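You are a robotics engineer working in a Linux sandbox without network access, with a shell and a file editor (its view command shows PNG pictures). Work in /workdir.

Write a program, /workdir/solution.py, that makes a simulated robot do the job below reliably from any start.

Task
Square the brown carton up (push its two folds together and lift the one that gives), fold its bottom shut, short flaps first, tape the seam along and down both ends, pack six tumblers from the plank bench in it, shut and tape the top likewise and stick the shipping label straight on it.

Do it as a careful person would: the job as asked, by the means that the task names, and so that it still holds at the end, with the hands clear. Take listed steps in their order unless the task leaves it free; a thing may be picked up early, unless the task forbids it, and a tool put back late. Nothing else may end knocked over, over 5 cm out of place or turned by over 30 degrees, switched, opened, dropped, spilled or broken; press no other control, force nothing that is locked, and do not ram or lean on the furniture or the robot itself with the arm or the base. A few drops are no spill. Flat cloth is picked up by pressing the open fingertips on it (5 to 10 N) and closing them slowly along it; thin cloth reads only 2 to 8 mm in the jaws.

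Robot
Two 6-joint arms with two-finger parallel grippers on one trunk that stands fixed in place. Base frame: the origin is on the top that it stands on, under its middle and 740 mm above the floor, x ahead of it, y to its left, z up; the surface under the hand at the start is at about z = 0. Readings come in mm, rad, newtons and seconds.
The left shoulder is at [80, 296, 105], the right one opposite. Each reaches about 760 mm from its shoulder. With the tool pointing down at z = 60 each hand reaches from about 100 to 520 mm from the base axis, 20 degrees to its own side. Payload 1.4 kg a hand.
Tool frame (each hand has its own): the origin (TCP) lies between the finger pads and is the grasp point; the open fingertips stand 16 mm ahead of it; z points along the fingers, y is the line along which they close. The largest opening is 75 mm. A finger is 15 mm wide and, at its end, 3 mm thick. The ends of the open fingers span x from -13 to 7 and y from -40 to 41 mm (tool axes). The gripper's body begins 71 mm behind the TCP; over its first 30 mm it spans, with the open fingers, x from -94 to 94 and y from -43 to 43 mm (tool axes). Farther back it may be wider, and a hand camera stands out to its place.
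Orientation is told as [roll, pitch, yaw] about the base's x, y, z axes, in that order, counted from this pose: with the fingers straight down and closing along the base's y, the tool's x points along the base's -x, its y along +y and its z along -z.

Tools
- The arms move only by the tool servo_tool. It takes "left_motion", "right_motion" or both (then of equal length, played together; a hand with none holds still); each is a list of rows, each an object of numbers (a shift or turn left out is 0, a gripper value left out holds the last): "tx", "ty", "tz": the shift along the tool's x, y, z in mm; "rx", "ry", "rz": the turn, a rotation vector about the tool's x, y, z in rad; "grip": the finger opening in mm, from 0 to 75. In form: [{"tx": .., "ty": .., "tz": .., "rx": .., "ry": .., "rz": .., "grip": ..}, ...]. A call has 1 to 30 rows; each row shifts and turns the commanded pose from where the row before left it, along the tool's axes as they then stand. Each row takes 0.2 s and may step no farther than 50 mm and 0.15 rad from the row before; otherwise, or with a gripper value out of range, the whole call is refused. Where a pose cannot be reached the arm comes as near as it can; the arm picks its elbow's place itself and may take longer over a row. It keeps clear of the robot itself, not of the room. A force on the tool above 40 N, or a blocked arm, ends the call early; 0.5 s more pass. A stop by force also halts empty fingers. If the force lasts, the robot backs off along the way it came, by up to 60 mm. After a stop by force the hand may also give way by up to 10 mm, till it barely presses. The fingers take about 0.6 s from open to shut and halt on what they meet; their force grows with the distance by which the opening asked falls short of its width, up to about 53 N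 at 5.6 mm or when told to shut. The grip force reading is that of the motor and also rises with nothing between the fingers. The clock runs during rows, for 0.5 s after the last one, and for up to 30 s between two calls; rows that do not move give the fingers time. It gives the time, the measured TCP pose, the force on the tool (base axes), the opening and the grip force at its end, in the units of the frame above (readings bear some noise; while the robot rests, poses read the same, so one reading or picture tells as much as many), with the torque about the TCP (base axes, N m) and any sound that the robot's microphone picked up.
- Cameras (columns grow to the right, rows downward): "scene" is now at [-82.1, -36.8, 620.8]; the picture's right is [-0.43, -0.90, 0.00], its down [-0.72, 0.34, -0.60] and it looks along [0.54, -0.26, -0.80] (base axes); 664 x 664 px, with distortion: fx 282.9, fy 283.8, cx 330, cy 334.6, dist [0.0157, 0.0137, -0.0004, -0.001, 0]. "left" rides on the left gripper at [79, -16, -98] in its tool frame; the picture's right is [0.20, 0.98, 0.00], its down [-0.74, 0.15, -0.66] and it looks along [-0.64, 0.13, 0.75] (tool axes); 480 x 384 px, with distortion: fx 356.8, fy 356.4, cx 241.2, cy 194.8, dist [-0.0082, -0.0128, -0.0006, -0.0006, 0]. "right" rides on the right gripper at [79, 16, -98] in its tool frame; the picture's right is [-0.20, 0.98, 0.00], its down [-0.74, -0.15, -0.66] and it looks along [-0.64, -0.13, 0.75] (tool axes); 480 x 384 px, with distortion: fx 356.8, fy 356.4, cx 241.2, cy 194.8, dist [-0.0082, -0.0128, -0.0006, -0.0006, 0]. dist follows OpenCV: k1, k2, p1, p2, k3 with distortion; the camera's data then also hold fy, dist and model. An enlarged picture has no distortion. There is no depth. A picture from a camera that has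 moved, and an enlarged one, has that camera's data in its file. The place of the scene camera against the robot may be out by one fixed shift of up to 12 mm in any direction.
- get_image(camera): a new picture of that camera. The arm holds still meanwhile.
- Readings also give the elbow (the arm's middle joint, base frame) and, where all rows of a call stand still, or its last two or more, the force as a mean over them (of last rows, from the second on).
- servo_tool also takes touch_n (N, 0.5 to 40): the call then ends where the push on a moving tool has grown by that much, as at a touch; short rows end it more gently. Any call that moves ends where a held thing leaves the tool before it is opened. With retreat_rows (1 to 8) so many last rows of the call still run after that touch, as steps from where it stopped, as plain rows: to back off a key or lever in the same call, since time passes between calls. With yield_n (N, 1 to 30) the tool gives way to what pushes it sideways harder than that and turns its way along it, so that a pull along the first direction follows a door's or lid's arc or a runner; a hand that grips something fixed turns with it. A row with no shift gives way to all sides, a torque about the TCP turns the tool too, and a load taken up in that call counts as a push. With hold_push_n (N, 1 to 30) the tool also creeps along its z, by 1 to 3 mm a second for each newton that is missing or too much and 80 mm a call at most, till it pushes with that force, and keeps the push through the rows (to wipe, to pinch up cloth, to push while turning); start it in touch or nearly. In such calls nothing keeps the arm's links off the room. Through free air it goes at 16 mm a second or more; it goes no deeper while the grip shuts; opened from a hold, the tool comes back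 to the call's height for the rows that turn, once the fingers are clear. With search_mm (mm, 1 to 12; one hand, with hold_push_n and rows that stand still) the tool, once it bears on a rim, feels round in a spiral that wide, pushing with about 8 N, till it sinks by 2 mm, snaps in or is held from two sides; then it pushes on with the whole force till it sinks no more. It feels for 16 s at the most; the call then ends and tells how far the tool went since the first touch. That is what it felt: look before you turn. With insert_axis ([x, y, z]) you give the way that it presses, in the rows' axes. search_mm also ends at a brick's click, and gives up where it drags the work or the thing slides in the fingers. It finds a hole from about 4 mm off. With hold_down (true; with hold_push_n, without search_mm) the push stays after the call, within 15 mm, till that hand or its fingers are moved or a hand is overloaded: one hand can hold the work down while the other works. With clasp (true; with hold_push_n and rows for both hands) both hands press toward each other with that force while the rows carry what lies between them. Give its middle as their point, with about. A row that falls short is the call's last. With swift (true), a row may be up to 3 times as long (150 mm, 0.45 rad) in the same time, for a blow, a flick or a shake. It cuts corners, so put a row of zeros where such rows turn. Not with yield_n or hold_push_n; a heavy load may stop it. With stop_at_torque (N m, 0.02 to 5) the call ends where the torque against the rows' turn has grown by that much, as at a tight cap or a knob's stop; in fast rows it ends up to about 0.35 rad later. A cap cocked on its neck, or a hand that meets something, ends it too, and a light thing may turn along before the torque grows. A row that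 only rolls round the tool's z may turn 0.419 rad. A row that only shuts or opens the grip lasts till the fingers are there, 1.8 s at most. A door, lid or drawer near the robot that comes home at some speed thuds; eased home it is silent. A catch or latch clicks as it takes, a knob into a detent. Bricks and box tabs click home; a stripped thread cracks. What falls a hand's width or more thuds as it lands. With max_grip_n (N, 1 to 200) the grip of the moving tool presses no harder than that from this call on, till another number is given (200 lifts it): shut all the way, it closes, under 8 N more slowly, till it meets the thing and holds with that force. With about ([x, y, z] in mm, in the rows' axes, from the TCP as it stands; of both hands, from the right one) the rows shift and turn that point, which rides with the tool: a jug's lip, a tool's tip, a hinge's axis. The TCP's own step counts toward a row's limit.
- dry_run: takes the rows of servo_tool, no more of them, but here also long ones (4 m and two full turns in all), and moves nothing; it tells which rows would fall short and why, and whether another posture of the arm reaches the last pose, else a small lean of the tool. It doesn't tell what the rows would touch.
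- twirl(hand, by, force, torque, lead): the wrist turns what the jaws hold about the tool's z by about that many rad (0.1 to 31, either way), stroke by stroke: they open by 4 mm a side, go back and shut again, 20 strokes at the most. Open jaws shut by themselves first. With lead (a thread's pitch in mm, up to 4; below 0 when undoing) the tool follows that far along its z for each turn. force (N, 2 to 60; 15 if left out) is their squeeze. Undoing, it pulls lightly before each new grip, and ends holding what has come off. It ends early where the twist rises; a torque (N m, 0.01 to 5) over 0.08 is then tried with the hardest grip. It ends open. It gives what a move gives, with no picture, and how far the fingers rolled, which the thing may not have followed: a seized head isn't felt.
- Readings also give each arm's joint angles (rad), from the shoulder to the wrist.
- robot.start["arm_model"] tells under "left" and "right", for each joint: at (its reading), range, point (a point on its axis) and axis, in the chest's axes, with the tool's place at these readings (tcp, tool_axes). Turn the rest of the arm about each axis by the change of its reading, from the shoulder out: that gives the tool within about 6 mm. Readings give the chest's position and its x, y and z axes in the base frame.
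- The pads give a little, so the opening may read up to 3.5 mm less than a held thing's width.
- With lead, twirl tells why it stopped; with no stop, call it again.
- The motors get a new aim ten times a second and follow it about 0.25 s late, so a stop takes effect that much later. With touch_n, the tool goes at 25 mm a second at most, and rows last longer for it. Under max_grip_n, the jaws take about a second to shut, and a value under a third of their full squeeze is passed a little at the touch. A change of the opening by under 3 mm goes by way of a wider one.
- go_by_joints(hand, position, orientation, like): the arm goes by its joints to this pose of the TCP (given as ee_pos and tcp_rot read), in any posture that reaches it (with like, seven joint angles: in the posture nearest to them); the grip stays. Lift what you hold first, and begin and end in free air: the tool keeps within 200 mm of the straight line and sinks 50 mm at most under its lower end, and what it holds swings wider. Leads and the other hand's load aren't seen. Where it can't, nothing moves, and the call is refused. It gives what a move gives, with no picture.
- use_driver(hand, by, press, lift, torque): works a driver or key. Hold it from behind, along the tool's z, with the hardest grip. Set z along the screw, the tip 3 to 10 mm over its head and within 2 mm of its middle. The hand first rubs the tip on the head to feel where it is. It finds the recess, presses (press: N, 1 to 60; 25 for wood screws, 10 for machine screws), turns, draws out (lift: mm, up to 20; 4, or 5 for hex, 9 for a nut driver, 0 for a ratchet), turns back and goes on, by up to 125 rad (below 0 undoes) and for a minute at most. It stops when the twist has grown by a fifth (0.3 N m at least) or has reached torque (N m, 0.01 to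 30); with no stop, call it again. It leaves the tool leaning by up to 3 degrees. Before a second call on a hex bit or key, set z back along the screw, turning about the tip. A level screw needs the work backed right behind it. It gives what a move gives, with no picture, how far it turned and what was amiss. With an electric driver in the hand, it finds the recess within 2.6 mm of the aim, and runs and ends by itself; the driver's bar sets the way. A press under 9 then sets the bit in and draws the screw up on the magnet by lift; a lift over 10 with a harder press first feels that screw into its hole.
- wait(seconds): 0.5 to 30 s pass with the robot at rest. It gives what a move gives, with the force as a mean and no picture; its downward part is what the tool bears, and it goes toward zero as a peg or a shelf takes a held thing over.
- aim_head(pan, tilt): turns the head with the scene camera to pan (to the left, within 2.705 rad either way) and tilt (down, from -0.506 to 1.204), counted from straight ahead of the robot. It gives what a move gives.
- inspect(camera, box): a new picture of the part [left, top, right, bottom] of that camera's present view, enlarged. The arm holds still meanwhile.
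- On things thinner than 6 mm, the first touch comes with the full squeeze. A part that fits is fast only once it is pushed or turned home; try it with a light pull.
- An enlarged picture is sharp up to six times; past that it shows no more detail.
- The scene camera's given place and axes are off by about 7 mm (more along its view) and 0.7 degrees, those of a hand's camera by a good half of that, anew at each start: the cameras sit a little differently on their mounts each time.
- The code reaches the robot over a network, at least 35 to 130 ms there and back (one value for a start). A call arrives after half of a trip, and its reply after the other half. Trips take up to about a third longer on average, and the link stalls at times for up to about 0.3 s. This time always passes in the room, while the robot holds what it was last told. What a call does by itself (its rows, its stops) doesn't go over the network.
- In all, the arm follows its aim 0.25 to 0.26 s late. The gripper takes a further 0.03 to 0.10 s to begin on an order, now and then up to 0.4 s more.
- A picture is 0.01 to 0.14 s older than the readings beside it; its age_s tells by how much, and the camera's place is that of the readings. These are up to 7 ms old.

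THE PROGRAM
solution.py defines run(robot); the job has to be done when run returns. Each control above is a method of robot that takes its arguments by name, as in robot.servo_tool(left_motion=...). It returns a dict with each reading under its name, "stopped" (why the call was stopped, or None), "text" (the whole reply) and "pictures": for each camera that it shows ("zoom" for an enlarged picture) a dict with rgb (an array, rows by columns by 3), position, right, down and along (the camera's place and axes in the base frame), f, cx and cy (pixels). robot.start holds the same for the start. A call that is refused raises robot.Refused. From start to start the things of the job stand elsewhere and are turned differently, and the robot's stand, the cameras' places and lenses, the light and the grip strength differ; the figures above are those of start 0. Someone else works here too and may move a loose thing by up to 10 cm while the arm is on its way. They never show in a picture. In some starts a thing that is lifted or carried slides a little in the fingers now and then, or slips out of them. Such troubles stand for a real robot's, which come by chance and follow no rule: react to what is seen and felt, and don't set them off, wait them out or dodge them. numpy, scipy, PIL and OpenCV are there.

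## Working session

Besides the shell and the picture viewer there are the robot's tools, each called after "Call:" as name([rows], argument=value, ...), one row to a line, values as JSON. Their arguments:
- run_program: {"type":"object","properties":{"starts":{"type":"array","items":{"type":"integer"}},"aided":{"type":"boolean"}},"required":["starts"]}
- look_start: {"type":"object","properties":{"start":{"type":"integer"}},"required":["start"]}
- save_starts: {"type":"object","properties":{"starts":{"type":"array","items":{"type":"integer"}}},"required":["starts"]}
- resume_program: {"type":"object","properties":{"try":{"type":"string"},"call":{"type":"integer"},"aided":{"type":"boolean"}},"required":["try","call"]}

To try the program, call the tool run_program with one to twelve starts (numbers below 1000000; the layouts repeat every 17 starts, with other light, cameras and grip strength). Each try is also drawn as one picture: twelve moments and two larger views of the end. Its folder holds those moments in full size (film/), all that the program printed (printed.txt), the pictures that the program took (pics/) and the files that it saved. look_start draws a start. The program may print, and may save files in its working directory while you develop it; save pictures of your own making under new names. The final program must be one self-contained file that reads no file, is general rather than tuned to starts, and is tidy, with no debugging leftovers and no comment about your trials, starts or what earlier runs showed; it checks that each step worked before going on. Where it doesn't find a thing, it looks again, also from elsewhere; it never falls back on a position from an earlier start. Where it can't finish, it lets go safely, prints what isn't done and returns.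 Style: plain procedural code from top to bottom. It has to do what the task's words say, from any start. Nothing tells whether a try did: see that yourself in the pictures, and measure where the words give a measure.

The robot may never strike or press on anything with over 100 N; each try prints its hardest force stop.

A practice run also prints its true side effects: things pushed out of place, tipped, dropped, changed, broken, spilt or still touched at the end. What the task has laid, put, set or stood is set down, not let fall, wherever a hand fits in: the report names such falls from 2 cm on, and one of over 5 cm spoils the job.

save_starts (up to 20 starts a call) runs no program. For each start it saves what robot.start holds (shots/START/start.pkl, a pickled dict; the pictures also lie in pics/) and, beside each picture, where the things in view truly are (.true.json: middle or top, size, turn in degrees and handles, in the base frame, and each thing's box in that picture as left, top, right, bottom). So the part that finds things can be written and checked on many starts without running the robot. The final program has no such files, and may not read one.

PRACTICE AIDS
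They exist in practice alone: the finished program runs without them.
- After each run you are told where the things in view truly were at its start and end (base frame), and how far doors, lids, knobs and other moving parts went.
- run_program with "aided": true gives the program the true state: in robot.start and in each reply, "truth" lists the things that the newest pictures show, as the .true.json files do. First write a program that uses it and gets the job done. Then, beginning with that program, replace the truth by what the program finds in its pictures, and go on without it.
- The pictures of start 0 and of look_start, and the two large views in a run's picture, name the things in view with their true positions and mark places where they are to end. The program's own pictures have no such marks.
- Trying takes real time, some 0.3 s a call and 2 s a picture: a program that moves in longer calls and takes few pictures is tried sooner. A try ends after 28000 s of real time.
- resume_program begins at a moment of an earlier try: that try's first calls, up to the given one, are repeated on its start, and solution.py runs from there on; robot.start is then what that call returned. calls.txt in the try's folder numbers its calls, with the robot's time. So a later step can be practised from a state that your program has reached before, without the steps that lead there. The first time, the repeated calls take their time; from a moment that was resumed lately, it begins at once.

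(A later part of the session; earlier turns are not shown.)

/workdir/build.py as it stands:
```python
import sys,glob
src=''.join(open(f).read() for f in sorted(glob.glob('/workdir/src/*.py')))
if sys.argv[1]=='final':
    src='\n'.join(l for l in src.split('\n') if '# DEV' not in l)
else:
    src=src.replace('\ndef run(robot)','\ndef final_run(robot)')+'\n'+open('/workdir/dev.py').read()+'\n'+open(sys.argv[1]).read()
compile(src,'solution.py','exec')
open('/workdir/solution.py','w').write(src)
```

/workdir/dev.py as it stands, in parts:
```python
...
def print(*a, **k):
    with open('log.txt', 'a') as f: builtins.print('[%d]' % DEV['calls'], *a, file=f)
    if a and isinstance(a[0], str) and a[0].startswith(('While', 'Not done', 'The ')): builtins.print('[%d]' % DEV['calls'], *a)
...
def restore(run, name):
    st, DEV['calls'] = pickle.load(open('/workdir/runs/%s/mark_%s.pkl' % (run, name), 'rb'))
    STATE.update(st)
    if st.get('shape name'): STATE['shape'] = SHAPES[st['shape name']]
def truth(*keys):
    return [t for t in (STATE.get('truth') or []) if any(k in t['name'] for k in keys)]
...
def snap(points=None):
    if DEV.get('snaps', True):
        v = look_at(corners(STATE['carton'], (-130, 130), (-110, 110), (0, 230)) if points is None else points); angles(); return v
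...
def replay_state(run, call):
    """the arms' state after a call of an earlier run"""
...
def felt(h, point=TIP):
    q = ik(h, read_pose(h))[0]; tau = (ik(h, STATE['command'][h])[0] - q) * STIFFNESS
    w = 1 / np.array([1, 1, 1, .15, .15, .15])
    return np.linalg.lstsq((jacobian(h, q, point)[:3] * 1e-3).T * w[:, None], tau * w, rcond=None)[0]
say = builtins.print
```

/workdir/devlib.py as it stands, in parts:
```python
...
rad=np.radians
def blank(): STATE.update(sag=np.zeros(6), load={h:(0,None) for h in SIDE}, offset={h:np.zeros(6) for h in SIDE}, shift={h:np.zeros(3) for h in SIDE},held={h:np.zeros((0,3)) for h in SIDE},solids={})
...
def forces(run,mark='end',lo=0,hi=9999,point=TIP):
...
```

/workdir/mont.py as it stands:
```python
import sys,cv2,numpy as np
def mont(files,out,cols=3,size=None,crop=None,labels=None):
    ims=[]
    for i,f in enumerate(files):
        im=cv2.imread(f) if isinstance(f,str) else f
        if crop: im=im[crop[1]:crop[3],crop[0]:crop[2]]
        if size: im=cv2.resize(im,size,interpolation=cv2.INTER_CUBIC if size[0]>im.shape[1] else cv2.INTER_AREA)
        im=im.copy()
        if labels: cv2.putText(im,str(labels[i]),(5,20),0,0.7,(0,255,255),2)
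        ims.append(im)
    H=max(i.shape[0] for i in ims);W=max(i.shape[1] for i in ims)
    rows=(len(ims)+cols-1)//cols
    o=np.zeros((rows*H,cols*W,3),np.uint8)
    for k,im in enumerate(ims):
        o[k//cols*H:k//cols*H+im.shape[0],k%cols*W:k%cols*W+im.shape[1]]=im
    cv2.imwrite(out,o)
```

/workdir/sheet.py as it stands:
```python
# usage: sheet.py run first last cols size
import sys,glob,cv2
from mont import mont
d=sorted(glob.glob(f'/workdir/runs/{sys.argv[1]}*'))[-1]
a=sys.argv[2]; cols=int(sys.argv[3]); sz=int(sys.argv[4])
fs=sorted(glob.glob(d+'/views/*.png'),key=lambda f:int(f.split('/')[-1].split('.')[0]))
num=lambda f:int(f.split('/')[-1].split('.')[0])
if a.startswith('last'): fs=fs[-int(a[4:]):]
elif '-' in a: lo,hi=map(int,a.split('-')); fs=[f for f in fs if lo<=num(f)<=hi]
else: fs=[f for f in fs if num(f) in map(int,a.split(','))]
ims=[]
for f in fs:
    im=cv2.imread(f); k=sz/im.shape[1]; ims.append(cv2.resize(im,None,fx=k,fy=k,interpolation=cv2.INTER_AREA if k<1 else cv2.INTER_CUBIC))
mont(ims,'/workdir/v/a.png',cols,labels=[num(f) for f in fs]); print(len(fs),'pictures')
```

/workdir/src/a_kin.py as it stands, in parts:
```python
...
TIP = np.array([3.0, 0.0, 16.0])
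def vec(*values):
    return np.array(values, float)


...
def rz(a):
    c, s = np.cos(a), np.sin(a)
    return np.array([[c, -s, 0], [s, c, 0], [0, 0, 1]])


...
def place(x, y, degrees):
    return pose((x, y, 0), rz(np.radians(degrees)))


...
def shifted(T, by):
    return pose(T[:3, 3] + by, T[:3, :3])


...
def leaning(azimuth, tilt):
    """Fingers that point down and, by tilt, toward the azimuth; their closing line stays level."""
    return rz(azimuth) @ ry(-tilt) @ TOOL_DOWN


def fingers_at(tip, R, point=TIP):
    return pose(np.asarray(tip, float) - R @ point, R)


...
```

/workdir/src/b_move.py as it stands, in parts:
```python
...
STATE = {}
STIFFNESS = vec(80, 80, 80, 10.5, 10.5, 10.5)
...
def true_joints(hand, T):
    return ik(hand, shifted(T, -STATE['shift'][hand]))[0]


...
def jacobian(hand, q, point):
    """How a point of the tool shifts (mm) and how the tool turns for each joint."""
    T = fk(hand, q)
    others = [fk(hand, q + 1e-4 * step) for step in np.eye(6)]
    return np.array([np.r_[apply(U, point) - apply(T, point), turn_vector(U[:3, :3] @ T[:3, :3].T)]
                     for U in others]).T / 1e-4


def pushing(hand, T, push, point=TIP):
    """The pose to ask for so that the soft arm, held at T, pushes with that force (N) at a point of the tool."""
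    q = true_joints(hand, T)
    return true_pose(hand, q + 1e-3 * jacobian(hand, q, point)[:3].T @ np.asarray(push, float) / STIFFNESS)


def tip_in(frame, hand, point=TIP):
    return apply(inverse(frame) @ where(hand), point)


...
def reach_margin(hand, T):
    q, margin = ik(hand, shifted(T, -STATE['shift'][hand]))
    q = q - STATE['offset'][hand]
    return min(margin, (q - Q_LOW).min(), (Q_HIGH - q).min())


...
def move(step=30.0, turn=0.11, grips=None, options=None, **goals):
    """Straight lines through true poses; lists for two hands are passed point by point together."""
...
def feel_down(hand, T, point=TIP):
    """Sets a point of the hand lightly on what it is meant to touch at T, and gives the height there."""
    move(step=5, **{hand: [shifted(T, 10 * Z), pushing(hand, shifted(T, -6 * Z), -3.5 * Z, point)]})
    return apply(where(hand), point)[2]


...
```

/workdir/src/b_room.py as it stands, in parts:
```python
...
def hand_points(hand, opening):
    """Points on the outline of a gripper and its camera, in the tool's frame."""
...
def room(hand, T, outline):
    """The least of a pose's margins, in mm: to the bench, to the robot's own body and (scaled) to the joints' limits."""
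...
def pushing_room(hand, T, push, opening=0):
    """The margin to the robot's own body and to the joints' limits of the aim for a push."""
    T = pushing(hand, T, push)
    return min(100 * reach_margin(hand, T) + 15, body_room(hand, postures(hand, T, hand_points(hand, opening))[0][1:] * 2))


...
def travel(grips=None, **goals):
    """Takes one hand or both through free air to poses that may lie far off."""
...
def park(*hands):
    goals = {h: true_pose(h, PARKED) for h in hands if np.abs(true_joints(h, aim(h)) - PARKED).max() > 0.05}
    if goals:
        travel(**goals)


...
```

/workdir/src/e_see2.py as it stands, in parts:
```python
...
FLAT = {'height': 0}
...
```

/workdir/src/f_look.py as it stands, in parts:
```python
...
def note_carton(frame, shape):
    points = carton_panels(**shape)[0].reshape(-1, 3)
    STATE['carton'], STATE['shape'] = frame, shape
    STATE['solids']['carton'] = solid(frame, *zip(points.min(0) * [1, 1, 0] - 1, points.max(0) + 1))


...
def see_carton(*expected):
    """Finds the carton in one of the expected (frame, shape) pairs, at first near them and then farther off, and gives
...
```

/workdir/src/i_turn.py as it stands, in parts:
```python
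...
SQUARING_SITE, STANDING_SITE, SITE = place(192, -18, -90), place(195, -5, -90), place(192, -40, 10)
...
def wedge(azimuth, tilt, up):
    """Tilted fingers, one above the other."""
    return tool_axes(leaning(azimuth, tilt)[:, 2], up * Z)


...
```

```bash
cd /workdir; awk '/^def experiment/{p=1} p' runs/018_start2/solution.py; cat runs/018_start2/printed.txt | head -60; python3 sheet.py 065_start0 169,184,204,223 2 660
```

```text
def experiment():
    restore('009_start2','dragged')
    RL=wedge(rad(-78),0.8,-1); RR=wedge(rad(90),0.35,1); F=(3,-25,16)
    x=192
    print(clear('right',at((x,-198,0),RR,F),50))
    goto({'left':0,'right':50},left=tipped((x,156,60),RL),right=at((x,-198,60),RR,F))
    move(left=tipped((x,156,20),RL),right=at((x,-198,20),RR,F),step=15)
    zl=feel('left',-35*Z)[2]; zr=feel('right',-35*Z,y=-25)[2]
    move(left=tipped((x,156,zl-3),RL),right=at((x,-198,zr+2),RR,F),step=3)
    arc=lambda a,dy,dz: at(vec(x,-50-140*np.cos(rad(a))+dy,140*np.sin(rad(a))+dz),RR,F)
    def go(*ap):
        move(right=[arc(*p) for p in ap],step=8); snap(); show('right')
    go((0,25,zr+3),(5,27,0),(10,26,-2),(20,22,-6),(30,18,-8))
    go((45,14,-10),(60,13,-10),(75,13,-12),(90,12,-16),(100,8,-22))
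    mark('at100')
    go((105,5,-34))
    move(left=shifted(aim('left'),vec(30,20,60))); swing(left=PARKED); snap()
    go((115,0,-34),(125,-3,-32))
    go((135,-6,-30),(145,-10,-28))
    go((130,-15,-10),(115,-20,5),(100,-20,15),(85,-25,20),(70,-25,30))
{'reach': np.float64(0.55), 'bench': 46, 'base': 46, 'upper': 48, 'mast': 173}
   STOP []
feel left [189.9 155.9   7.5] True
   STOP []
feel right [ 192.5 -199.4    0.4] True
   C=([166,53,18.0],-89,9) Ft=0.1 I=([124,63,88.0],-89,None) K=178.0 Kb=2.3 Kt=0.0 L=2.0 Lb=-0.6 Lt=0.0
 right p [ 193.7 -158.1   76.6] p-cmd [ -1.3 -22.8  -9. ] rot [-6.1 -0.4  0.4] F [ 2.4 -6.5 -1.6] gap 50.4 3.3
   C=([167,51,3.0],-90,1) I=([127,50,75.0],-90,None) K=74.1 Kt=0.0 L=105.9 Lb=-1.0 Lt=0.0 R=105.9 Rt=-0.0
 right p [193.    0.2 148.3] p-cmd [-2.  -0.1  8.8] rot [ 1.4 -0.   0.1] F [-3.3 -5.3  2.2] gap 50.4 1.5
MARK at100 call 109 clock 200.8 real 21
   C=([167,51,4.0],-90,1) I=([128,49,75.0],-90,None) K=68.2 Kt=0.0 L=111.8 Lb=-1.0 Lt=0.0 R=111.8 Rt=-0.0
 right p [194.   10.9 142.5] p-cmd [-1.   1.7 17.7] rot [ 2.7 -0.1  0.3] F [-0.7 -3.3  6.4] gap 50.3 3.9
   C=([178,53,2.0],-99,0) Ft=1.0 I=([139,59,74.0],-99,None) K=64.9 Kb=1.4 Kt=0.0 R=115.1 Rb=-1.3 Rt=-0.0
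   C=([180,49,3.0],-100,1) Ft=1.3 I=([143,55,75.0],-100,None) K=47.6 Kb=-1.4 Kt=0.0 R=132.4 Rb=-1.3 Rt=-0.0
 right p [204.6  40.8 116.3] p-cmd [ 9.6 -4.5 10.1] rot [ 1.  -2.1 -1.1] F [ 0.9 -5.8  2.5] gap 50.0 0.4
   C=([180,46,4.0],-100,2) Ft=2.4 I=([143,53,77.0],-100,None) K=45.0 Kb=-2.7 Kt=0.0 R=135.0 Rb=-1.3 Rt=-0.1
 right p [204.9  46.  111.8] p-cmd [  9.9 -26.7  35.9] rot [-0.8 -1.8 -1.2] F [  0.8 -17.   18.6] gap 49.7 0.0
   Fb=0.5 Ft=1.3 I=([143,60,74.0],-99,None) K=93.3 Kb=-1.3 Kt=0.0 R=86.7 Rb=-1.3 Rt=-0.1
 right p [ 197.1 -104.1  184.5] p-cmd [ 2.1  0.8 -0.7] rot [-0.1 -0.2  0. ] F [0.8 2.1 0. ] gap 50.3 0.0
MARK end call 121 clock 218.1 real 47
4 pictures
```

```bash
cd /workdir; cat > e.py <<'E'
def experiment(robot):
    restore('063_start0','trouble2'); replay_state('063_start0',153)
    note_carton(SQUARING_SITE,FLAT)
    RL=wedge(-1.36,0.8,-1); pr=vec(3,2.5,16)
    for name,RR,h in (('A',wedge(np.pi/2,0.7,1),5),('B',wedge(np.pi/2,0.7,1),7),('C',wedge(np.pi/2,0.7,1),3),('D',wedge(np.pi/2,0.5,1),6)):
        if see_carton() is not FLAT: break
        sheet=STATE['carton']@place(0,0,90); A=sheet[:3,1]
        stop=lambda z: sheet@fingers_at((0,180,z),RL)
        lifter=lambda y,z: sheet@fingers_at((0,y,z),RR,pr)
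        say(name,'room',round(room('right',lifter(-182,0),hand_points('right',0))),round(pushing_room('right',lifter(-160,5),20*A)))
        travel({'left':0,'right':0},left=stop(60),right=lifter(-186,60))
        move(step=15,left=stop(22),right=lifter(-186,22))
        ll,lv=feel_down('left',stop(0)),feel_down('right',lifter(-186,0),pr)
        move(step=3,left=pushing('left',stop(ll),-5*Z),right=lifter(-186,lv+h))
        dz=0
        for _ in range(2):
            dz+=lv+h-tip_in(sheet,'right',pr)[2]; move(step=3,right=lifter(-180,lv+h+dz))
        z1=tip_in(sheet,'right',pr)[2]-lv
        move(step=4,right=pushing('right',lifter(-160,lv+h+dz),3*A,pr))
        y0,z0=tip_in(sheet,'right',pr)[1:]; out=[]; r0=None
        for f,z in ((6,0),(6,6),(9,8),(12,8),(15,8),(18,8),(21,8)):
            move(step=8,right=pushing('right',lifter(y0+3,z0+z),f*A+0.5*Z,pr))
            p=tip_in(sheet,'right',pr); r=np.linalg.norm(p-tip_in(sheet,'left')); r0=r0 or r
            out.append('%d:%d,%d'%(felt('right',pr)@A,r,p[2]-lv))
            if r<r0-9: break
        snap(); t=[(x['name'][13:],x.get('now')) for x in truth('left wall')]
        say(name,round(ll),round(lv),'z',round(z1,1),round(z0-lv,1),'y',round(y0),*out,t)
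        move(step=8,left=pushing('left',stop(ll),-3*Z),right=[pushing('right',lifter(y0,lv+h+3),2*A,pr),lifter(y0-12,lv+h)])
        move(step=15,left=shifted(stop(60),10*A),right=lifter(-190,60)); park('left','right')
E
python3 build.py e.py
```

```text
(no output)
```

Call:
resume_program(try="063_start0", call=153, aided=true)

```text
start 0: the program ran to its end; ended at 430 s after 90 calls; force stops 0; side effects: none; picture: runs/066_start0/film.png
truly, at the start (base frame, mm): tumbler middle [315.0, -142.0, 29.0], turned -34.0 degrees; brown carton inside top [215.0, -459.0, 74.0], turned -48.0 degrees; tumbler middle [351.0, -256.0, 29.0], turned -64.0 degrees; tumbler middle [171.0, -127.0, 29.0], turned -77.0 degrees; tumbler middle [250.0, -197.0, 29.0], turned -54.0 degrees; tumbler middle [475.0, -276.0, 29.0], turned -133.0 degrees; tumbler middle [272.0, -50.0, 29.0], turned -69.0 degrees; shipping label middle [414.0, -134.0, 75.0], turned -40.0 degrees; brown carton front top flap middle [306.0, -379.0, 2.0], turned to 0.0 degrees (shut 90.0, open 0.0); brown carton left top flap middle [283.0, -359.0, 8.0], turned to 0.0 degrees (shut 90.0, open 0.0); label feeder middle [436.0, -109.0, 38.0], turned -40.0 degrees; brown carton back top flap middle [399.0, -483.0, 11.0], turned to 0.0 degrees (shut 90.0, open 0.0); brown carton left wall middle [225.0, -410.0, 8.0], turned to 2.0 degrees (shut 90.0, open 0.0); brown carton back wall middle [338.0, -537.0, 11.0], turned to 178.0 degrees (shut 90.0, open 0.0); brown carton left bottom flap middle [167.0, -462.0, 8.0], turned to 0.0 degrees (shut 90.0, open 0.0); brown carton front bottom flap middle [184.0, -487.0, 2.0], turned to 0.0 degrees (shut 90.0, open 0.0)
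truly, at the end (base frame, mm): brown carton middle [197.0, 64.0, 2.0], turned -92.0 degrees; tumbler middle [443.0, -363.0, 29.0], turned -81.0 degrees; brown carton inside top [157.0, 65.0, 74.0], turned -92.0 degrees; tumbler middle [381.0, 60.0, 29.0], turned -88.0 degrees; tumbler middle [360.0, 162.0, 29.0], turned -97.0 degrees; tumbler middle [501.0, -440.0, 29.0], turned -21.0 degrees; tumbler middle [462.0, 120.0, 29.0], turned -27.0 degrees; tumbler middle [475.0, -276.0, 29.0], turned -133.0 degrees; shipping label middle [414.0, -134.0, 75.0], turned -40.0 degrees
truly, parts that move: brown carton front top flap turns from 90 (shut) to 0 (open) degrees: 0 at the start, 0 to 0.1 on the way, 0.1 at the end; brown carton left top flap turns from 90 (shut) to 0 (open) degrees: 0 at the start, 0 to 0 on the way, 0 at the end; brown carton back top flap turns from 90 (shut) to 0 (open) degrees: 0 at the start, 0 to 0 on the way, 0 at the end; brown carton left wall turns from 90 (shut) to 0 (open) degrees: 2 at the start, 2 to 2 on the way, 2 at the end; brown carton back wall turns from 90 (shut) to 0 (open) degrees: 178 at the start, 178 to 178 on the way, 178 at the end; brown carton left bottom flap turns from 90 (shut) to 0 (open) degrees: 0 at the start, 0 to 0 on the way, 0 at the end; brown carton front bottom flap turns from 90 (shut) to 0 (open) degrees: 0 at the start, 0 to 0 on the way, 0 at the end; brown carton back bottom flap turns from 90 (shut) to 0 (open) degrees: 0 at the start, 0 to 0 on the way, 0 at the end
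A room -41 -12
A 13 66 z 5.3 10.2 y -151 68:351,99 67:354,105 71:353,114 73:351,119 75:350,125 76:349,131 77:348,137 [('left wall', 2.0)]
B room -41 -12
B 12 63 z 6.8 12.3 y -150 65:349,99 65:352,105 67:350,113 70:349,119 73:348,125 73:346,131 74:345,137 [('left wall', 2.0)]
C room -41 -12
C 13 64 z 3.1 8.6 y -152 69:352,95 68:355,102 71:353,109 74:351,115 77:350,122 79:349,128 82:349,134 [('left wall', 2.0)]
D room -25 19
D -2 7 z 6.2 10.0 y -150 12:312,39 12:312,45 13:307,54 14:302,61 [('left wall', 2.0)]
calls 243 clock 430 real 177
```

```bash
cd /workdir; cat > t.py <<'E'
from devlib import *
blank()
for x,yf in ((192,-188),(220,-188),(250,-188),(192,-160),(220,-160),(192,-130)):
  print('site',x,yf)
  for kind in ('wedge+','wedge-','level','level2'):
    res=[]
    for az in (60,75,90,105,120):
      for t in (0.35,0.5,0.65,0.8,1.0):
        a=rad(az)
        R={'wedge+':wedge(a,t,1),'wedge-':wedge(a,t,-1),'level':leaning(a,t),'level2':leaning(a,t)@rz(np.pi)}[kind]
        T=fingers_at((x,yf,8),R)
        if reach_margin('right',T)<0.05: continue
        rm=room('right',T,hand_points('right',0))
        if rm<8: continue
        q=true_joints('right',T); e=1e-3*jacobian('right',q,TIP)[:3].T@(20*Y)/STIFFNESS
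        pr=pushing_room('right',T,20*Y)
        res.append('a%d t%.2f:%d/%d e%.2f'%(az,t,rm,pr,np.abs(e).max()))
    print(' ',kind,' | '.join(res))
E
python3 t.py
```

```text
site 192 -188
  wedge+ a60 t0.35:20/44 e0.30 | a60 t0.50:11/23 e0.29 | a75 t0.35:18/43 e0.30 | a120 t1.00:13/6 e0.28
  wedge- 
  level a90 t0.35:19/69 e0.29 | a90 t0.50:21/58 e0.30 | a90 t0.65:17/44 e0.31 | a90 t0.80:14/27 e0.30 | a105 t0.35:36/72 e0.29 | a105 t0.50:33/68 e0.31 | a105 t0.65:32/62 e0.32 | a105 t0.80:19/39 e0.31 | a120 t0.35:46/67 e0.29 | a120 t0.50:38/49 e0.32 | a120 t0.65:18/29 e0.32
  level2 a90 t0.35:9/12 e0.30 | a90 t0.50:9/0 e0.26 | a105 t0.35:32/41 e0.30 | a105 t0.50:22/35 e0.27 | a120 t0.35:35/66 e0.31 | a120 t0.50:22/61 e0.28
site 220 -188
  wedge+ a60 t0.35:45/63 e0.31 | a60 t0.50:32/44 e0.29 | a60 t0.65:15/20 e0.27 | a75 t0.35:31/55 e0.31 | a75 t0.50:13/29 e0.29 | a90 t0.35:19/46 e0.31 | a105 t0.35:8/37 e0.31 | a120 t0.50:10/29 e0.32 | a120 t0.65:16/25 e0.31 | a120 t0.80:24/24 e0.30 | a120 t1.00:13/29 e0.28
  wedge- a60 t0.35:19/28 e0.31
  level a75 t0.35:14/62 e0.30 | a75 t0.50:12/49 e0.31 | a75 t0.65:11/33 e0.31 | a75 t0.80:11/17 e0.30 | a90 t0.35:46/75 e0.30 | a90 t0.50:48/69 e0.31 | a90 t0.65:41/63 e0.32 | a90 t0.80:19/53 e0.30 | a105 t0.35:54/79 e0.31 | a105 t0.50:50/74 e0.32 | a105 t0.65:41/57 e0.32 | a105 t0.80:19/37 e0.31 | a120 t0.35:48/58 e0.31 | a120 t0.50:31/42 e0.33 | a120 t0.65:14/24 e0.33
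  level2 a90 t0.35:35/39 e0.30 | a90 t0.50:22/29 e0.26 | a105 t0.35:35/67 e0.30 | a105 t0.50:22/62 e0.27 | a120 t0.35:35/79 e0.31 | a120 t0.50:22/73 e0.28
site 250 -188
  wedge+ a60 t0.35:49/72 e0.31 | a60 t0.50:43/59 e0.29 | a60 t0.65:32/34 e0.27 | a60 t0.80:18/13 e0.24 | a75 t0.35:49/73 e0.31 | a75 t0.50:35/49 e0.29 | a75 t0.65:21/27 e0.27 | a75 t0.80:8/10 e0.23 | a90 t0.35:40/62 e0.31 | a90 t0.50:27/42 e0.30 | a90 t0.65:16/25 e0.28 | a90 t0.80:8/12 e0.25 | a105 t0.35:28/53 e0.32 | a105 t0.50:23/40 e0.31 | a105 t0.65:21/30 e0.29 | a105 t0.80:23/24 e0.27 | a105 t1.00:13/24 e0.24 | a120 t0.35:31/57 e0.32 | a120 t0.50:35/51 e0.32 | a120 t0.65:36/48 e0.31 | a120 t0.80:29/48 e0.30 | a120 t1.00:13/40 e0.28
  wedge- 
  level a60 t0.35:18/64 e0.31 | a60 t0.50:11/50 e0.31 | a75 t0.35:44/80 e0.31 | a75 t0.50:41/71 e0.32 | a75 t0.65:40/60 e0.31 | a75 t0.80:19/45 e0.30 | a90 t0.35:54/84 e0.32 | a90 t0.50:50/77 e0.32 | a90 t0.65:41/72 e0.32 | a90 t0.80:19/58 e0.30 | a105 t0.35:54/81 e0.32 | a105 t0.50:50/68 e0.33 | a105 t0.65:40/53 e0.33 | a105 t0.80:19/35 e0.31 | a120 t0.35:40/51 e0.32 | a120 t0.50:26/36 e0.33 | a120 t0.65:10/20 e0.33
  level2 a75 t0.35:15/32 e0.30 | a75 t0.50:22/29 e0.27 | a90 t0.35:35/60 e0.30 | a90 t0.50:22/60 e0.26 | a105 t0.35:35/80 e0.30 | a105 t0.50:22/80 e0.27 | a120 t0.35:35/78 e0.31 | a120 t0.50:22/71 e0.28
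site 192 -160
  wedge+ a60 t0.35:35/58 e0.28 | a60 t0.50:25/46 e0.27 | a60 t0.65:15/24 e0.26 | a75 t0.35:44/65 e0.28 | a75 t0.50:25/43 e0.27 | a75 t0.65:8/17 e0.25 | a90 t0.35:25/58 e0.28 | a90 t0.50:8/32 e0.28 | a105 t0.35:16/50 e0.29 | a120 t1.00:10/16 e0.28
  wedge- a60 t0.35:27/53 e0.40 | a75 t0.35:11/18 e0.36
  level a90 t0.35:18/73 e0.33 | a90 t0.50:18/65 e0.28 | a90 t0.65:18/56 e0.28 | a90 t0.80:19/47 e0.28 | a105 t0.35:52/77 e0.33 | a105 t0.50:47/71 e0.28 | a105 t0.65:41/66 e0.29 | a105 t0.80:19/59 e0.29 | a120 t0.35:54/80 e0.33 | a120 t0.50:50/64 e0.29 | a120 t0.65:36/47 e0.31 | a120 t0.80:16/27 e0.31
  level2 a90 t0.35:9/32 e0.29 | a90 t0.50:9/18 e0.26 | a105 t0.35:35/61 e0.29 | a105 t0.50:22/52 e0.27 | a120 t0.35:35/73 e0.29 | a120 t0.50:22/73 e0.28
site 220 -160
  wedge+ a60 t0.35:47/65 e0.29 | a60 t0.50:36/53 e0.28 | a60 t0.65:25/41 e0.26 | a60 t0.80:15/22 e0.24 | a75 t0.35:49/73 e0.29 | a75 t0.50:36/54 e0.28 | a75 t0.65:20/29 e0.26 | a90 t0.35:40/71 e0.29 | a90 t0.50:25/48 e0.28 | a90 t0.65:12/27 e0.26 | a105 t0.35:28/62 e0.30 | a105 t0.50:17/42 e0.29 | a105 t0.65:8/27 e0.28 | a120 t0.35:20/59 e0.30 | a120 t0.50:18/48 e0.30 | a120 t0.65:20/40 e0.30 | a120 t0.80:24/37 e0.29 | a120 t1.00:13/38 e0.28
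  wedge- a60 t0.35:34/42 e0.36 | a60 t0.50:21/40 e0.33
  level a75 t0.35:17/77 e0.30 | a75 t0.50:12/66 e0.28 | a75 t0.65:8/52 e0.28 | a90 t0.35:46/80 e0.30 | a90 t0.50:46/71 e0.29 | a90 t0.65:41/64 e0.29 | a90 t0.80:19/57 e0.29 | a105 t0.35:54/84 e0.30 | a105 t0.50:50/78 e0.30 | a105 t0.65:41/73 e0.30 | a105 t0.80:19/58 e0.30 | a120 t0.35:54/70 e0.29 | a120 t0.50:46/56 e0.31 | a120 t0.65:29/40 e0.31 | a120 t0.80:11/22 e0.31
  level2 a90 t0.35:26/41 e0.29 | a90 t0.50:22/44 e0.26 | a105 t0.35:35/68 e0.29 | a105 t0.50:22/68 e0.27 | a120 t0.35:35/82 e0.30 | a120 t0.50:22/83 e0.28
site 192 -130
  wedge+ a60 t0.35:43/62 e0.25 | a60 t0.50:30/49 e0.24 | a60 t0.65:18/36 e0.23 | a75 t0.35:49/69 e0.26 | a75 t0.50:39/58 e0.25 | a75 t0.65:29/47 e0.23 | a75 t0.80:20/24 e0.20 | a90 t0.35:49/78 e0.26 | a90 t0.50:34/63 e0.25 | a90 t0.65:19/37 e0.23 | a105 t0.35:40/82 e0.26 | a105 t0.50:26/57 e0.26 | a105 t0.65:12/36 e0.25 | a120 t0.35:27/74 e0.27 | a120 t0.50:18/57 e0.27 | a120 t0.65:12/44 e0.27 | a120 t0.80:10/35 e0.26 | a120 t1.00:13/31 e0.26
  wedge- a60 t0.35:37/60 e0.42 | a60 t0.50:24/46 e0.40 | a75 t0.35:24/30 e0.40 | a75 t0.50:20/28 e0.36
  level a90 t0.35:27/80 e0.37 | a90 t0.50:22/69 e0.33 | a90 t0.65:20/59 e0.27 | a90 t0.80:19/50 e0.24 | a105 t0.35:54/83 e0.37 | a105 t0.50:50/75 e0.32 | a105 t0.65:41/69 e0.26 | a105 t0.80:19/63 e0.26 | a120 t0.35:54/87 e0.37 | a120 t0.50:50/79 e0.31 | a120 t0.65:41/64 e0.28 | a120 t0.80:19/47 e0.28
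  level2 a90 t0.50:14/29 e0.25 | a105 t0.35:34/47 e0.27 | a105 t0.50:22/59 e0.25 | a120 t0.35:35/72 e0.28 | a120 t0.50:22/74 e0.26
```

```bash
cd /workdir; cat > e.py <<'E'
def experiment(robot):
    restore('063_start0','trouble2'); replay_state('063_start0',153)
    note_carton(SQUARING_SITE,FLAT)
    RL=wedge(-1.36,0.8,-1); pr=vec(7,0,16); heel=vec(-4,0,16)
    for name,RR,h in (('A',leaning(1.78,0.6),9),('B',leaning(1.78,0.6),11),('C',leaning(1.78,0.6),7),('D',leaning(1.78,0.45),9)):
        if see_carton() is not FLAT: break
        sheet=STATE['carton']@place(0,0,90); A=sheet[:3,1]
        stop=lambda z: sheet@fingers_at((0,180,z),RL)
        lifter=lambda y,z: sheet@fingers_at((0,y,z),RR,pr)
        say(name,'room',round(room('right',lifter(-182,0),hand_points('right',0))),round(pushing_room('right',lifter(-160,5),20*A)))
        travel({'left':0,'right':0},left=stop(60),right=lifter(-186,60))
        move(step=15,left=stop(22),right=lifter(-186,28))
        ll,lv=feel_down('left',stop(0)),feel_down('right',lifter(-186,6),heel)
        move(step=3,left=pushing('left',stop(ll),-5*Z),right=lifter(-186,lv+h))
        dz=0
        for _ in range(2):
            dz+=lv+h-tip_in(sheet,'right',pr)[2]; move(step=3,right=lifter(-180,lv+h+dz))
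        z1=tip_in(sheet,'right',pr)[2]-lv
        move(step=4,right=pushing('right',lifter(-160,lv+h+dz),3*A,pr))
        y0,z0=tip_in(sheet,'right',pr)[1:]; out=[]; r0=None
        for f,z in ((6,0),(6,6),(9,8),(12,8),(15,8),(18,8),(21,8)):
            move(step=8,right=pushing('right',lifter(y0+3,z0+z),f*A+0.5*Z,pr))
            p=tip_in(sheet,'right',pr); r=np.linalg.norm(p-tip_in(sheet,'left')); r0=r0 or r
            out.append('%d:%d,%d'%(felt('right',pr)@A,r,p[2]-lv))
            if r<r0-9: break
        snap(); t=[(x['name'][13:],x.get('now')) for x in truth('left wall')]
        say(name,round(ll),round(lv),'z',round(z1,1),round(z0-lv,1),'y',round(y0),*out,t)
        move(step=8,left=pushing('left',stop(ll),-3*Z),right=[pushing('right',lifter(y0,lv+h+3),2*A,pr),lifter(y0-12,lv+h)])
        move(step=15,left=shifted(stop(60),10*A),right=lifter(-190,60)); park('left','right')
E
python3 build.py e.py
```

```text
(no output)
```

Call:
resume_program(try="063_start0", call=153, aided=true)

```text
start 0: the program ran to its end; ended at 403 s after 68 calls; force stops 0; side effects: none; picture: runs/067_start0/film.png
truly, at the start (base frame, mm): tumbler middle [315.0, -142.0, 29.0], turned -34.0 degrees; brown carton inside top [215.0, -459.0, 74.0], turned -48.0 degrees; tumbler middle [351.0, -256.0, 29.0], turned -64.0 degrees; tumbler middle [171.0, -127.0, 29.0], turned -77.0 degrees; tumbler middle [250.0, -197.0, 29.0], turned -54.0 degrees; tumbler middle [475.0, -276.0, 29.0], turned -133.0 degrees; tumbler middle [272.0, -50.0, 29.0], turned -69.0 degrees; shipping label middle [414.0, -134.0, 75.0], turned -40.0 degrees; brown carton front top flap middle [306.0, -379.0, 2.0], turned to 0.0 degrees (shut 90.0, open 0.0); brown carton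 left top flap middle [283.0, -359.0, 8.0], turned to 0.0 degrees (shut 90.0, open 0.0); label feeder middle [436.0, -109.0, 38.0], turned -40.0 degrees; brown carton back top flap middle [399.0, -483.0, 11.0], turned to 0.0 degrees (shut 90.0, open 0.0); brown carton left wall middle [225.0, -410.0, 8.0], turned to 2.0 degrees (shut 90.0, open 0.0); brown carton back wall middle [338.0, -537.0, 11.0], turned to 178.0 degrees (shut 90.0, open 0.0); brown carton left bottom flap middle [167.0, -462.0, 8.0], turned to 0.0 degrees (shut 90.0, open 0.0); brown carton front bottom flap middle [184.0, -487.0, 2.0], turned to 0.0 degrees (shut 90.0, open 0.0)
truly, at the end (base frame, mm): brown carton middle [197.0, 64.0, 2.0], turned -92.0 degrees; tumbler middle [443.0, -363.0, 29.0], turned -81.0 degrees; brown carton inside top [157.0, 65.0, 74.0], turned -92.0 degrees; tumbler middle [381.0, 60.0, 29.0], turned -88.0 degrees; tumbler middle [360.0, 162.0, 29.0], turned -97.0 degrees; tumbler middle [501.0, -440.0, 29.0], turned -21.0 degrees; tumbler middle [462.0, 120.0, 29.0], turned -27.0 degrees; tumbler middle [475.0, -276.0, 29.0], turned -133.0 degrees; shipping label middle [414.0, -134.0, 75.0], turned -40.0 degrees
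truly, parts that move: brown carton front top flap turns from 90 (shut) to 0 (open) degrees: 0 at the start, 0 to 0.1 on the way, 0.1 at the end; brown carton left top flap turns from 90 (shut) to 0 (open) degrees: 0 at the start, 0 to 0 on the way, 0 at the end; brown carton back top flap turns from 90 (shut) to 0 (open) degrees: 0 at the start, 0 to 0 on the way, 0 at the end; brown carton left wall turns from 90 (shut) to 0 (open) degrees: 2 at the start, 2 to 2 on the way, 2 at the end; brown carton back wall turns from 90 (shut) to 0 (open) degrees: 178 at the start, 178 to 178 on the way, 178 at the end; brown carton left bottom flap turns from 90 (shut) to 0 (open) degrees: 0 at the start, 0 to 0 on the way, 0 at the end; brown carton front bottom flap turns from 90 (shut) to 0 (open) degrees: 0 at the start, 0 to 0 on the way, 0 at the end; brown carton back bottom flap turns from 90 (shut) to 0 (open) degrees: 0 at the start, 0 to 0 on the way, 0 at the end
A room 18 64
A -1 4 z 9.4 15.6 y -149 0:304,29 0:305,35 0:295,44 [('left wall', 2.0)]
B room 18 64
B -1 3 z 11.5 16.6 y -150 1:306,31 0:305,36 1:296,46 [('left wall', 2.0)]
C room 18 64
C -2 4 z 8.0 13.2 y -149 1:305,28 0:305,33 0:295,42 [('left wall', 2.0)]
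D room 23 70
D -1 2 z 8.8 14.5 y -147 0:296,28 0:296,34 0:284,43 [('left wall', 2.0)]
calls 221 clock 403 real 159
```

```bash
cd /workdir; python3 -c "
from devlib import *
forces('067_start0',lo=155,hi=168,point=vec(7,0,16))
"; python3 sheet.py 067_start0 last8 4 330
```

```text
155 l tip [197. 173.  61.] F [-0.1 -0.2 -0.1] | r tip [ 290. -267.  455.] F [-0.5 -0.2  0.3]
156 l tip [196. 173.  60.] F [-0.1  0.6  0.6] | r tip [ 188. -192.   62.] F [ 0.1  0.7 -1.9]
157 l tip [197. 173.  24.] F [ 0.1 -1.2 -1.1] | r tip [ 187. -192.   31.] F [ 0.3  1.1 -3.1]
158 l tip [197. 175.  -1.] F [  1.3  -9.3 -11. ] | r tip [ 187. -192.   31.] F [ 0.3  1.  -3. ]
159 l tip [197. 175.  -1.] F [  1.3  -9.4 -11.2] | r tip [ 183. -197.   -2.] F [ 0.3  0.9 -3.4]
160 l tip [197. 175.  -1.] F [ 0.2 -3.1 -6.8] | r tip [ 186. -193.   12.] F [-0.   0.4 -0.1]
161 l tip [197. 175.  -1.] F [ 0.2 -3.1 -6.8] | r tip [ 185. -187.   13.] F [ 0.2  0.4 -0.7]
162 l tip [197. 175.  -1.] F [ 0.2 -3.1 -6.8] | r tip [ 185. -187.   13.] F [ 0.3  0.6 -1.2]
163 l tip [197. 175.  -1.] F [ 0.2 -3.  -6.8] | r tip [ 193. -155.   19.] F [ 0.1  1.  -1.4]
164 l tip [197. 175.  -1.] F [ 0.2 -3.  -6.8] | r tip [ 198. -127.   34.] F [ 0.2  0.6 -0.5]
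165 l tip [197. 175.  -1.] F [ 0.2 -3.  -6.8] | r tip [ 199. -126.   39.] F [-0.1 -0.2  0.7]
166 l tip [197. 175.  -1.] F [ 0.2 -3.  -6.8] | r tip [ 201. -116.   49.] F [ 0.2  0.8 -0.2]
168 l tip [197. 175.  -1.] F [ 0.2 -2.8 -4.8] | r tip [ 187. -164.   15.] F [ 0.2  0.3 -1.6]
8 pictures
```

```bash
cd /workdir; cat > e.py <<'E'
def experiment(robot):
    restore('063_start0','trouble2'); replay_state('063_start0',153)
    note_carton(SQUARING_SITE,FLAT)
    RL=wedge(-1.36,0.8,-1); pr=vec(7,0,16); heel=vec(-4,0,16); R2=lambda t: leaning(1.83,t)@rz(np.pi)
    for name,RR,h in (('A',R2(0.5),9),('B',R2(0.5),11),('C',R2(0.5),7)):
        if see_carton() is not FLAT: break
        sheet=STATE['carton']@place(0,0,90); A=sheet[:3,1]
        stop=lambda z: sheet@fingers_at((0,180,z),RL)
        lifter=lambda y,z: sheet@fingers_at((0,y,z),RR,pr)
        say(name,'room',round(room('right',lifter(-182,5),hand_points('right',0))),round(pushing_room('right',lifter(-160,5),20*A)))
        travel({'left':0,'right':0},left=stop(60),right=lifter(-186,60))
        move(step=15,left=stop(22),right=lifter(-186,28))
        ll,lv=feel_down('left',stop(0)),feel_down('right',lifter(-186,3),heel)
        move(step=3,left=pushing('left',stop(ll),-5*Z),right=lifter(-186,lv+h))
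        dz=0
        for y in (-180,-176):
            dz+=lv+h-tip_in(sheet,'right',pr)[2]; move(step=3,right=lifter(y,lv+h+dz))
        z1=tip_in(sheet,'right',pr)[2]-lv
        move(step=4,right=lifter(-150,lv+h+dz))
        y0,z0=tip_in(sheet,'right',pr)[1:]; out=[]; r0=None
        for f,z in ((3,0),(6,0),(6,6),(9,8),(12,8),(15,8),(18,8),(21,8)):
            move(step=8,right=pushing('right',lifter(y0+3,z0+z),f*A+0.5*Z,pr))
            p=tip_in(sheet,'right',pr); r=np.linalg.norm(p-tip_in(sheet,'left')); r0=r0 or r
            out.append('%d:%d,%d'%(felt('right',pr)@A,r,p[2]-lv))
            if r<r0-9: break
        snap(); t=[(x['name'][13:],x.get('now')) for x in truth('left wall')]
        say(name,round(ll),round(lv),'z',round(z1,1),round(z0-lv,1),'y',round(y0),*out,t)
        move(step=8,left=pushing('left',stop(ll),-3*Z),right=[pushing('right',lifter(y0,lv+h+3),2*A,pr),lifter(y0-12,lv+h)])
        move(step=15,left=shifted(stop(60),10*A),right=lifter(-190,60)); park('left','right')
E
python3 build.py e.py
```

```text
(no output)
```

Call:
resume_program(try="063_start0", call=153, aided=true)

```text
start 0: the program ran to its end; ended at 377 s after 59 calls; force stops 0; side effects: none; picture: runs/068_start0/film.png
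truly, at the start (base frame, mm): tumbler middle [315.0, -142.0, 29.0], turned -34.0 degrees; brown carton inside top [215.0, -459.0, 74.0], turned -48.0 degrees; tumbler middle [351.0, -256.0, 29.0], turned -64.0 degrees; tumbler middle [171.0, -127.0, 29.0], turned -77.0 degrees; tumbler middle [250.0, -197.0, 29.0], turned -54.0 degrees; tumbler middle [475.0, -276.0, 29.0], turned -133.0 degrees; tumbler middle [272.0, -50.0, 29.0], turned -69.0 degrees; shipping label middle [414.0, -134.0, 75.0], turned -40.0 degrees; brown carton front top flap middle [306.0, -379.0, 2.0], turned to 0.0 degrees (shut 90.0, open 0.0); brown carton left top flap middle [283.0, -359.0, 8.0], turned to 0.0 degrees (shut 90.0, open 0.0); label feeder middle [436.0, -109.0, 38.0], turned -40.0 degrees; brown carton back top flap middle [399.0, -483.0, 11.0], turned to 0.0 degrees (shut 90.0, open 0.0); brown carton left wall middle [225.0, -410.0, 8.0], turned to 2.0 degrees (shut 90.0, open 0.0); brown carton back wall middle [338.0, -537.0, 11.0], turned to 178.0 degrees (shut 90.0, open 0.0); brown carton left bottom flap middle [167.0, -462.0, 8.0], turned to 0.0 degrees (shut 90.0, open 0.0); brown carton front bottom flap middle [184.0, -487.0, 2.0], turned to 0.0 degrees (shut 90.0, open 0.0)
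truly, at the end (base frame, mm): brown carton middle [209.0, 119.0, 2.0], turned -93.0 degrees; tumbler middle [443.0, -363.0, 29.0], turned -81.0 degrees; brown carton inside top [169.0, 121.0, 74.0], turned -93.0 degrees; tumbler middle [381.0, 60.0, 29.0], turned -88.0 degrees; tumbler middle [360.0, 162.0, 29.0], turned -97.0 degrees; tumbler middle [501.0, -440.0, 29.0], turned -21.0 degrees; tumbler middle [462.0, 120.0, 29.0], turned -27.0 degrees; tumbler middle [475.0, -276.0, 29.0], turned -133.0 degrees; shipping label middle [414.0, -134.0, 75.0], turned -40.0 degrees
truly, parts that move: brown carton front top flap turns from 90 (shut) to 0 (open) degrees: 0 at the start, 0 to 0.2 on the way, 0.2 at the end; brown carton left top flap turns from 90 (shut) to 0 (open) degrees: 0 at the start, 0 to 0 on the way, 0 at the end; brown carton back top flap turns from 90 (shut) to 0 (open) degrees: 0 at the start, 0 to 0 on the way, 0 at the end; brown carton left wall turns from 90 (shut) to 0 (open) degrees: 2 at the start, 2 to 9.3 on the way, 2 at the end; brown carton back wall turns from 90 (shut) to 0 (open) degrees: 178 at the start, 170.7 to 178 on the way, 178 at the end; brown carton left bottom flap turns from 90 (shut) to 0 (open) degrees: 0 at the start, 0 to 0 on the way, 0 at the end; brown carton front bottom flap turns from 90 (shut) to 0 (open) degrees: 0 at the start, 0 to 0.2 on the way, 0.2 at the end; brown carton back bottom flap turns from 90 (shut) to 0 (open) degrees: 0 at the start, 0 to 0 on the way, 0 at the end
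A room 17 34
A -2 -4 z 9.7 7.2 y -154 6:335,6 8:334,7 4:334,9 8:334,13 11:334,14 13:333,17 15:333,19 17:332,25 [('left wall', 9.3)]
B room 17 52
B -2 -4 z 11.1 11.8 y -153 2:326,16 -1:317,23 -2:318,28 0:314,37 [('left wall', 2.0)]
C room 17 56
C 20 -4 z 6.9 6.8 y -151 0:322,12 0:314,18 0:313,25 0:307,34 [('left wall', 2.0)]
calls 212 clock 377 real 143
```

```bash
cd /workdir; cat runs/068_start0/log.txt | cut -c1-200; python3 -c "
from devlib import *
forces('068_start0',lo=155,hi=205,point=vec(7,0,16))
"; python3 sheet.py 068_start0 last8 4 330
```

```text
[154]    carton [194.  -6.] -92.2 [0.96]
[154]        C=([197,64,2.0],-92,0) I=([157,65,74.0],-92,None)
[154]    tight way left 4 [57, -6]
[154]    tight way right 4 [59, 5]
[154]    tight way left 4 [57, -6]
[155]    tight way right 4 [59, 5]
[172]        C=([213,86,3.0],-96,0) Fb=0 I=([173,89,74.0],-96,None) K=171 Kt=0 L=9 Lb=0 Lt=0 Rb=0
[174]    tight way left 10 [-12, 57]
[176]    carton [203.  12.] -93.1 [0.95]
[176]        C=([208,80,2.0],-93,0) I=([168,82,74.0],-93,None)
[176]    tight way left 4 [57, -9]
[176]    tight way left 4 [57, -9]
[190]        C=([208,92,3.0],-93,1) Ft=0 I=([168,94,74.0],-93,None) K=178 Kb=0 Kt=0 L=2 Lb=0 Lt=0
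[192]    tight way left 9 [-16, 57]
[194]    carton [204.  24.] -93.1 [0.93]
[194]        C=([208,92,2.0],-93,0) I=([168,94,74.0],-93,None)
[194]    tight way left 4 [57, -18]
[194]    tight way left 4 [57, -18]
[198]    STOP ["left hand out of reach, approached as far as the arm can: row 2 (row 2: the arm would meet the robot's body; short by 4.0 mm and 0.0 rad)"]
[208]        C=([209,119,2.0],-93,0) Fb=0 Ft=0 I=([169,121,74.0],-93,None) K=178 Kt=0 L=2 Lb=0 Lt=0
[210]    tight way left 11 [-25, 57]
[212] MARK end clock 377.3 real 143 cpu 6
155 l tip [197. 174.  61.] F [ 0.2 -1.6 -1.1] | r tip [ 290. -267.  455.] F [-0.5 -0.2  0.3]
156 l tip [197. 173.  61.] F [-0.2  0.7  0.5] | r tip [ 187. -192.   60.] F [ 0.   1.4 -1.2]
157 l tip [197. 173.  24.] F [-0.1 -0.8 -0.7] | r tip [ 186. -192.   30.] F [ 0.1  2.3 -2.7]
158 l tip [197. 176.  -2.] F [  1.4  -9.8 -11.5] | r tip [ 186. -192.   29.] F [ 0.1  1.7 -1.9]
159 l tip [197. 175.  -1.] F [  1.3  -9.7 -11.4] | r tip [ 187. -194.    1.] F [  0.3   7.  -11.1]
160 l tip [197. 175.  -2.] F [ 0.2 -3.4 -7.1] | r tip [ 185. -192.    4.] F [ 0.2 -0.6  0.8]
161 l tip [197. 175.  -2.] F [ 0.2 -3.4 -7.1] | r tip [ 186. -187.    5.] F [ 0.2  0.9 -0.6]
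162 l tip [197. 175.  -2.] F [ 0.2 -3.4 -7.1] | r tip [ 187. -183.    6.] F [ 0.1  1.9 -1.7]
163 l tip [197. 175.  -2.] F [ 0.2 -3.4 -7.1] | r tip [ 187. -159.    3.] F [ 0.1  2.6 -1.2]
164 l tip [197. 175.  -2.] F [ 0.2 -3.4 -7.1] | r tip [ 188. -159.    3.] F [ 0.1  6.1 -1.7]
165 l tip [197. 175.  -2.] F [ 0.2 -3.4 -7.1] | r tip [ 188. -158.    3.] F [ 0.1  8.8 -1.6]
166 l tip [197. 175.  -2.] F [ 0.2 -3.4 -7.1] | r tip [ 187. -158.    5.] F [0.1 4.3 3.4]
167 l tip [198. 176.  -1.] F [ 0.1 -4.1 -7.8] | r tip [ 189. -157.    9.] F [0.  8.3 1.7]
168 l tip [199. 177.  -2.] F [-0.  -4.3 -8. ] | r tip [ 191. -156.   11.] F [-0.1 11.5  1.1]
169 l tip [202. 178.  -2.] F [-0.3 -5.6 -8.9] | r tip [ 192. -154.   13.] F [-0.  13.8  0.7]
170 l tip [207. 180.  -2.] F [ -0.6  -7.4 -10. ] | r tip [ 191. -151.   16.] F [ 0.1 15.3  1.1]
171 l tip [217. 183.  -2.] F [ -1.2 -10.  -11.7] | r tip [ 191. -146.   22.] F [ 0.5 17.3 -0.2]
173 l tip [218. 181.  -2.] F [-2.2 -6.2 -6.7] | r tip [ 187. -170.    6.] F [ 0.  -1.1  0.8]
174 l tip [196. 182.  59.] F [-0.4  3.5  2.7] | r tip [ 186. -195.   59.] F [ 0.1 -1.9  1.9]
175 l tip [283. 264. 461.] F [-0.8  2.3  0. ] | r tip [ 293. -267.  453.] F [-1.3 -0.7  0.8]
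177 l tip [211. 190.  60.] F [-0.4  0.9  0.7] | r tip [ 291. -267.  456.] F [-0.5 -0.4  0.3]
178 l tip [210. 190.  60.] F [-0.4  1.   0.8] | r tip [ 194. -174.   60.] F [-0.1  0.6 -0.3]
179 l tip [210. 191.  23.] F [-0.2 -0.4 -0.5] | r tip [ 193. -174.   28.] F [-0.   0.7 -0.4]
180 l tip [212. 192.  -2.] F [ 0.5 -5.8 -8.8] | r tip [ 193. -174.   28.] F [ 0.   0.7 -0.4]
181 l tip [212. 192.  -2.] F [ 0.4 -5.8 -8.8] | r tip [ 193. -176.    2.] F [  0.4   7.1 -10.9]
182 l tip [212. 191.  -2.] F [-0.6 -0.5 -5.5] | r tip [ 191. -175.    6.] F [ 0.2 -1.   1.4]
183 l tip [212. 191.  -2.] F [-0.6 -0.5 -5.5] | r tip [ 191. -169.    7.] F [ 0.2 -0.7  1.2]
184 l tip [212. 191.  -2.] F [-0.6 -0.5 -5.5] | r tip [ 193. -165.    7.] F [ 0.1 -0.4  0.9]
185 l tip [212. 191.  -2.] F [-0.6 -0.5 -5.5] | r tip [ 195. -141.    8.] F [ 0.   2.5 -1.8]
186 l tip [212. 191.  -2.] F [-0.6 -0.5 -5.5] | r tip [ 197. -133.   13.] F [ 0.   2.  -0.5]
187 l tip [212. 191.  -2.] F [-0.6 -0.5 -5.5] | r tip [ 200. -125.   20.] F [-0.1 -1.1  1.3]
188 l tip [212. 191.  -2.] F [-0.6 -0.5 -5.5] | r tip [ 199. -125.   25.] F [ 0.  -2.   2.2]
189 l tip [212. 191.  -2.] F [-0.6 -0.5 -5.5] | r tip [ 202. -120.   34.] F [-0.  -0.6  0.8]
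191 l tip [212. 191.  -1.] F [-0.5 -0.2 -3.3] | r tip [ 196. -151.    9.] F [-0.2 -0.3 -0.5]
192 l tip [209. 198.  57.] F [-0.8  5.4  3.9] | r tip [ 191. -177.   59.] F [ 0.3 -2.4  2.1]
193 l tip [284. 269. 459.] F [-1.3  4.7 -0.1] | r tip [ 293. -267.  453.] F [-1.4 -0.7  0.8]
195 l tip [211. 202.  61.] F [-0.5  0.8 -0.1] | r tip [ 291. -267.  454.] F [-0.6 -0.3  0.5]
196 l tip [210. 202.  60.] F [-0.3  1.7  0.7] | r tip [ 194. -162.   62.] F [-0.1  1.7 -1.6]
197 l tip [212. 201.  24.] F [-0.9  1.9  0.4] | r tip [ 194. -162.   30.] F [-0.   1.8 -1.7]
198 l tip [212. 201.  20.] F [  3.7 -23.2 -27.3] | r tip [ 194. -162.   30.] F [-0.   1.8 -1.7]
199 l tip [212. 201.  20.] F [  3.7 -23.2 -27.3] | r tip [ 192. -163.    2.] F [  0.5   7.6 -11.3]
200 l tip [210. 203.  38.] F [  2.5 -16.6 -21.7] | r tip [ 192. -162.    3.] F [ 0.2  0.2 -0. ]
201 l tip [210. 203.  38.] F [  2.5 -16.7 -21.8] | r tip [ 193. -156.    3.] F [ 0.1  0.5 -0.2]
202 l tip [210. 203.  38.] F [  2.5 -16.7 -21.8] | r tip [ 193. -153.    3.] F [ 0.1  0.9 -0.5]
203 l tip [210. 203.  38.] F [  2.5 -16.7 -21.8] | r tip [ 195. -126.    3.] F [ 0.1  0.5 -0.1]
204 l tip [210. 203.  38.] F [  2.5 -16.7 -21.8] | r tip [ 198. -117.    9.] F [ 0.  -0.3  1.1]
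205 l tip [210. 203.  38.] F [  2.5 -16.7 -21.8] | r tip [ 200. -110.   15.] F [ 0.3 -0.6  1. ]
6 pictures
```

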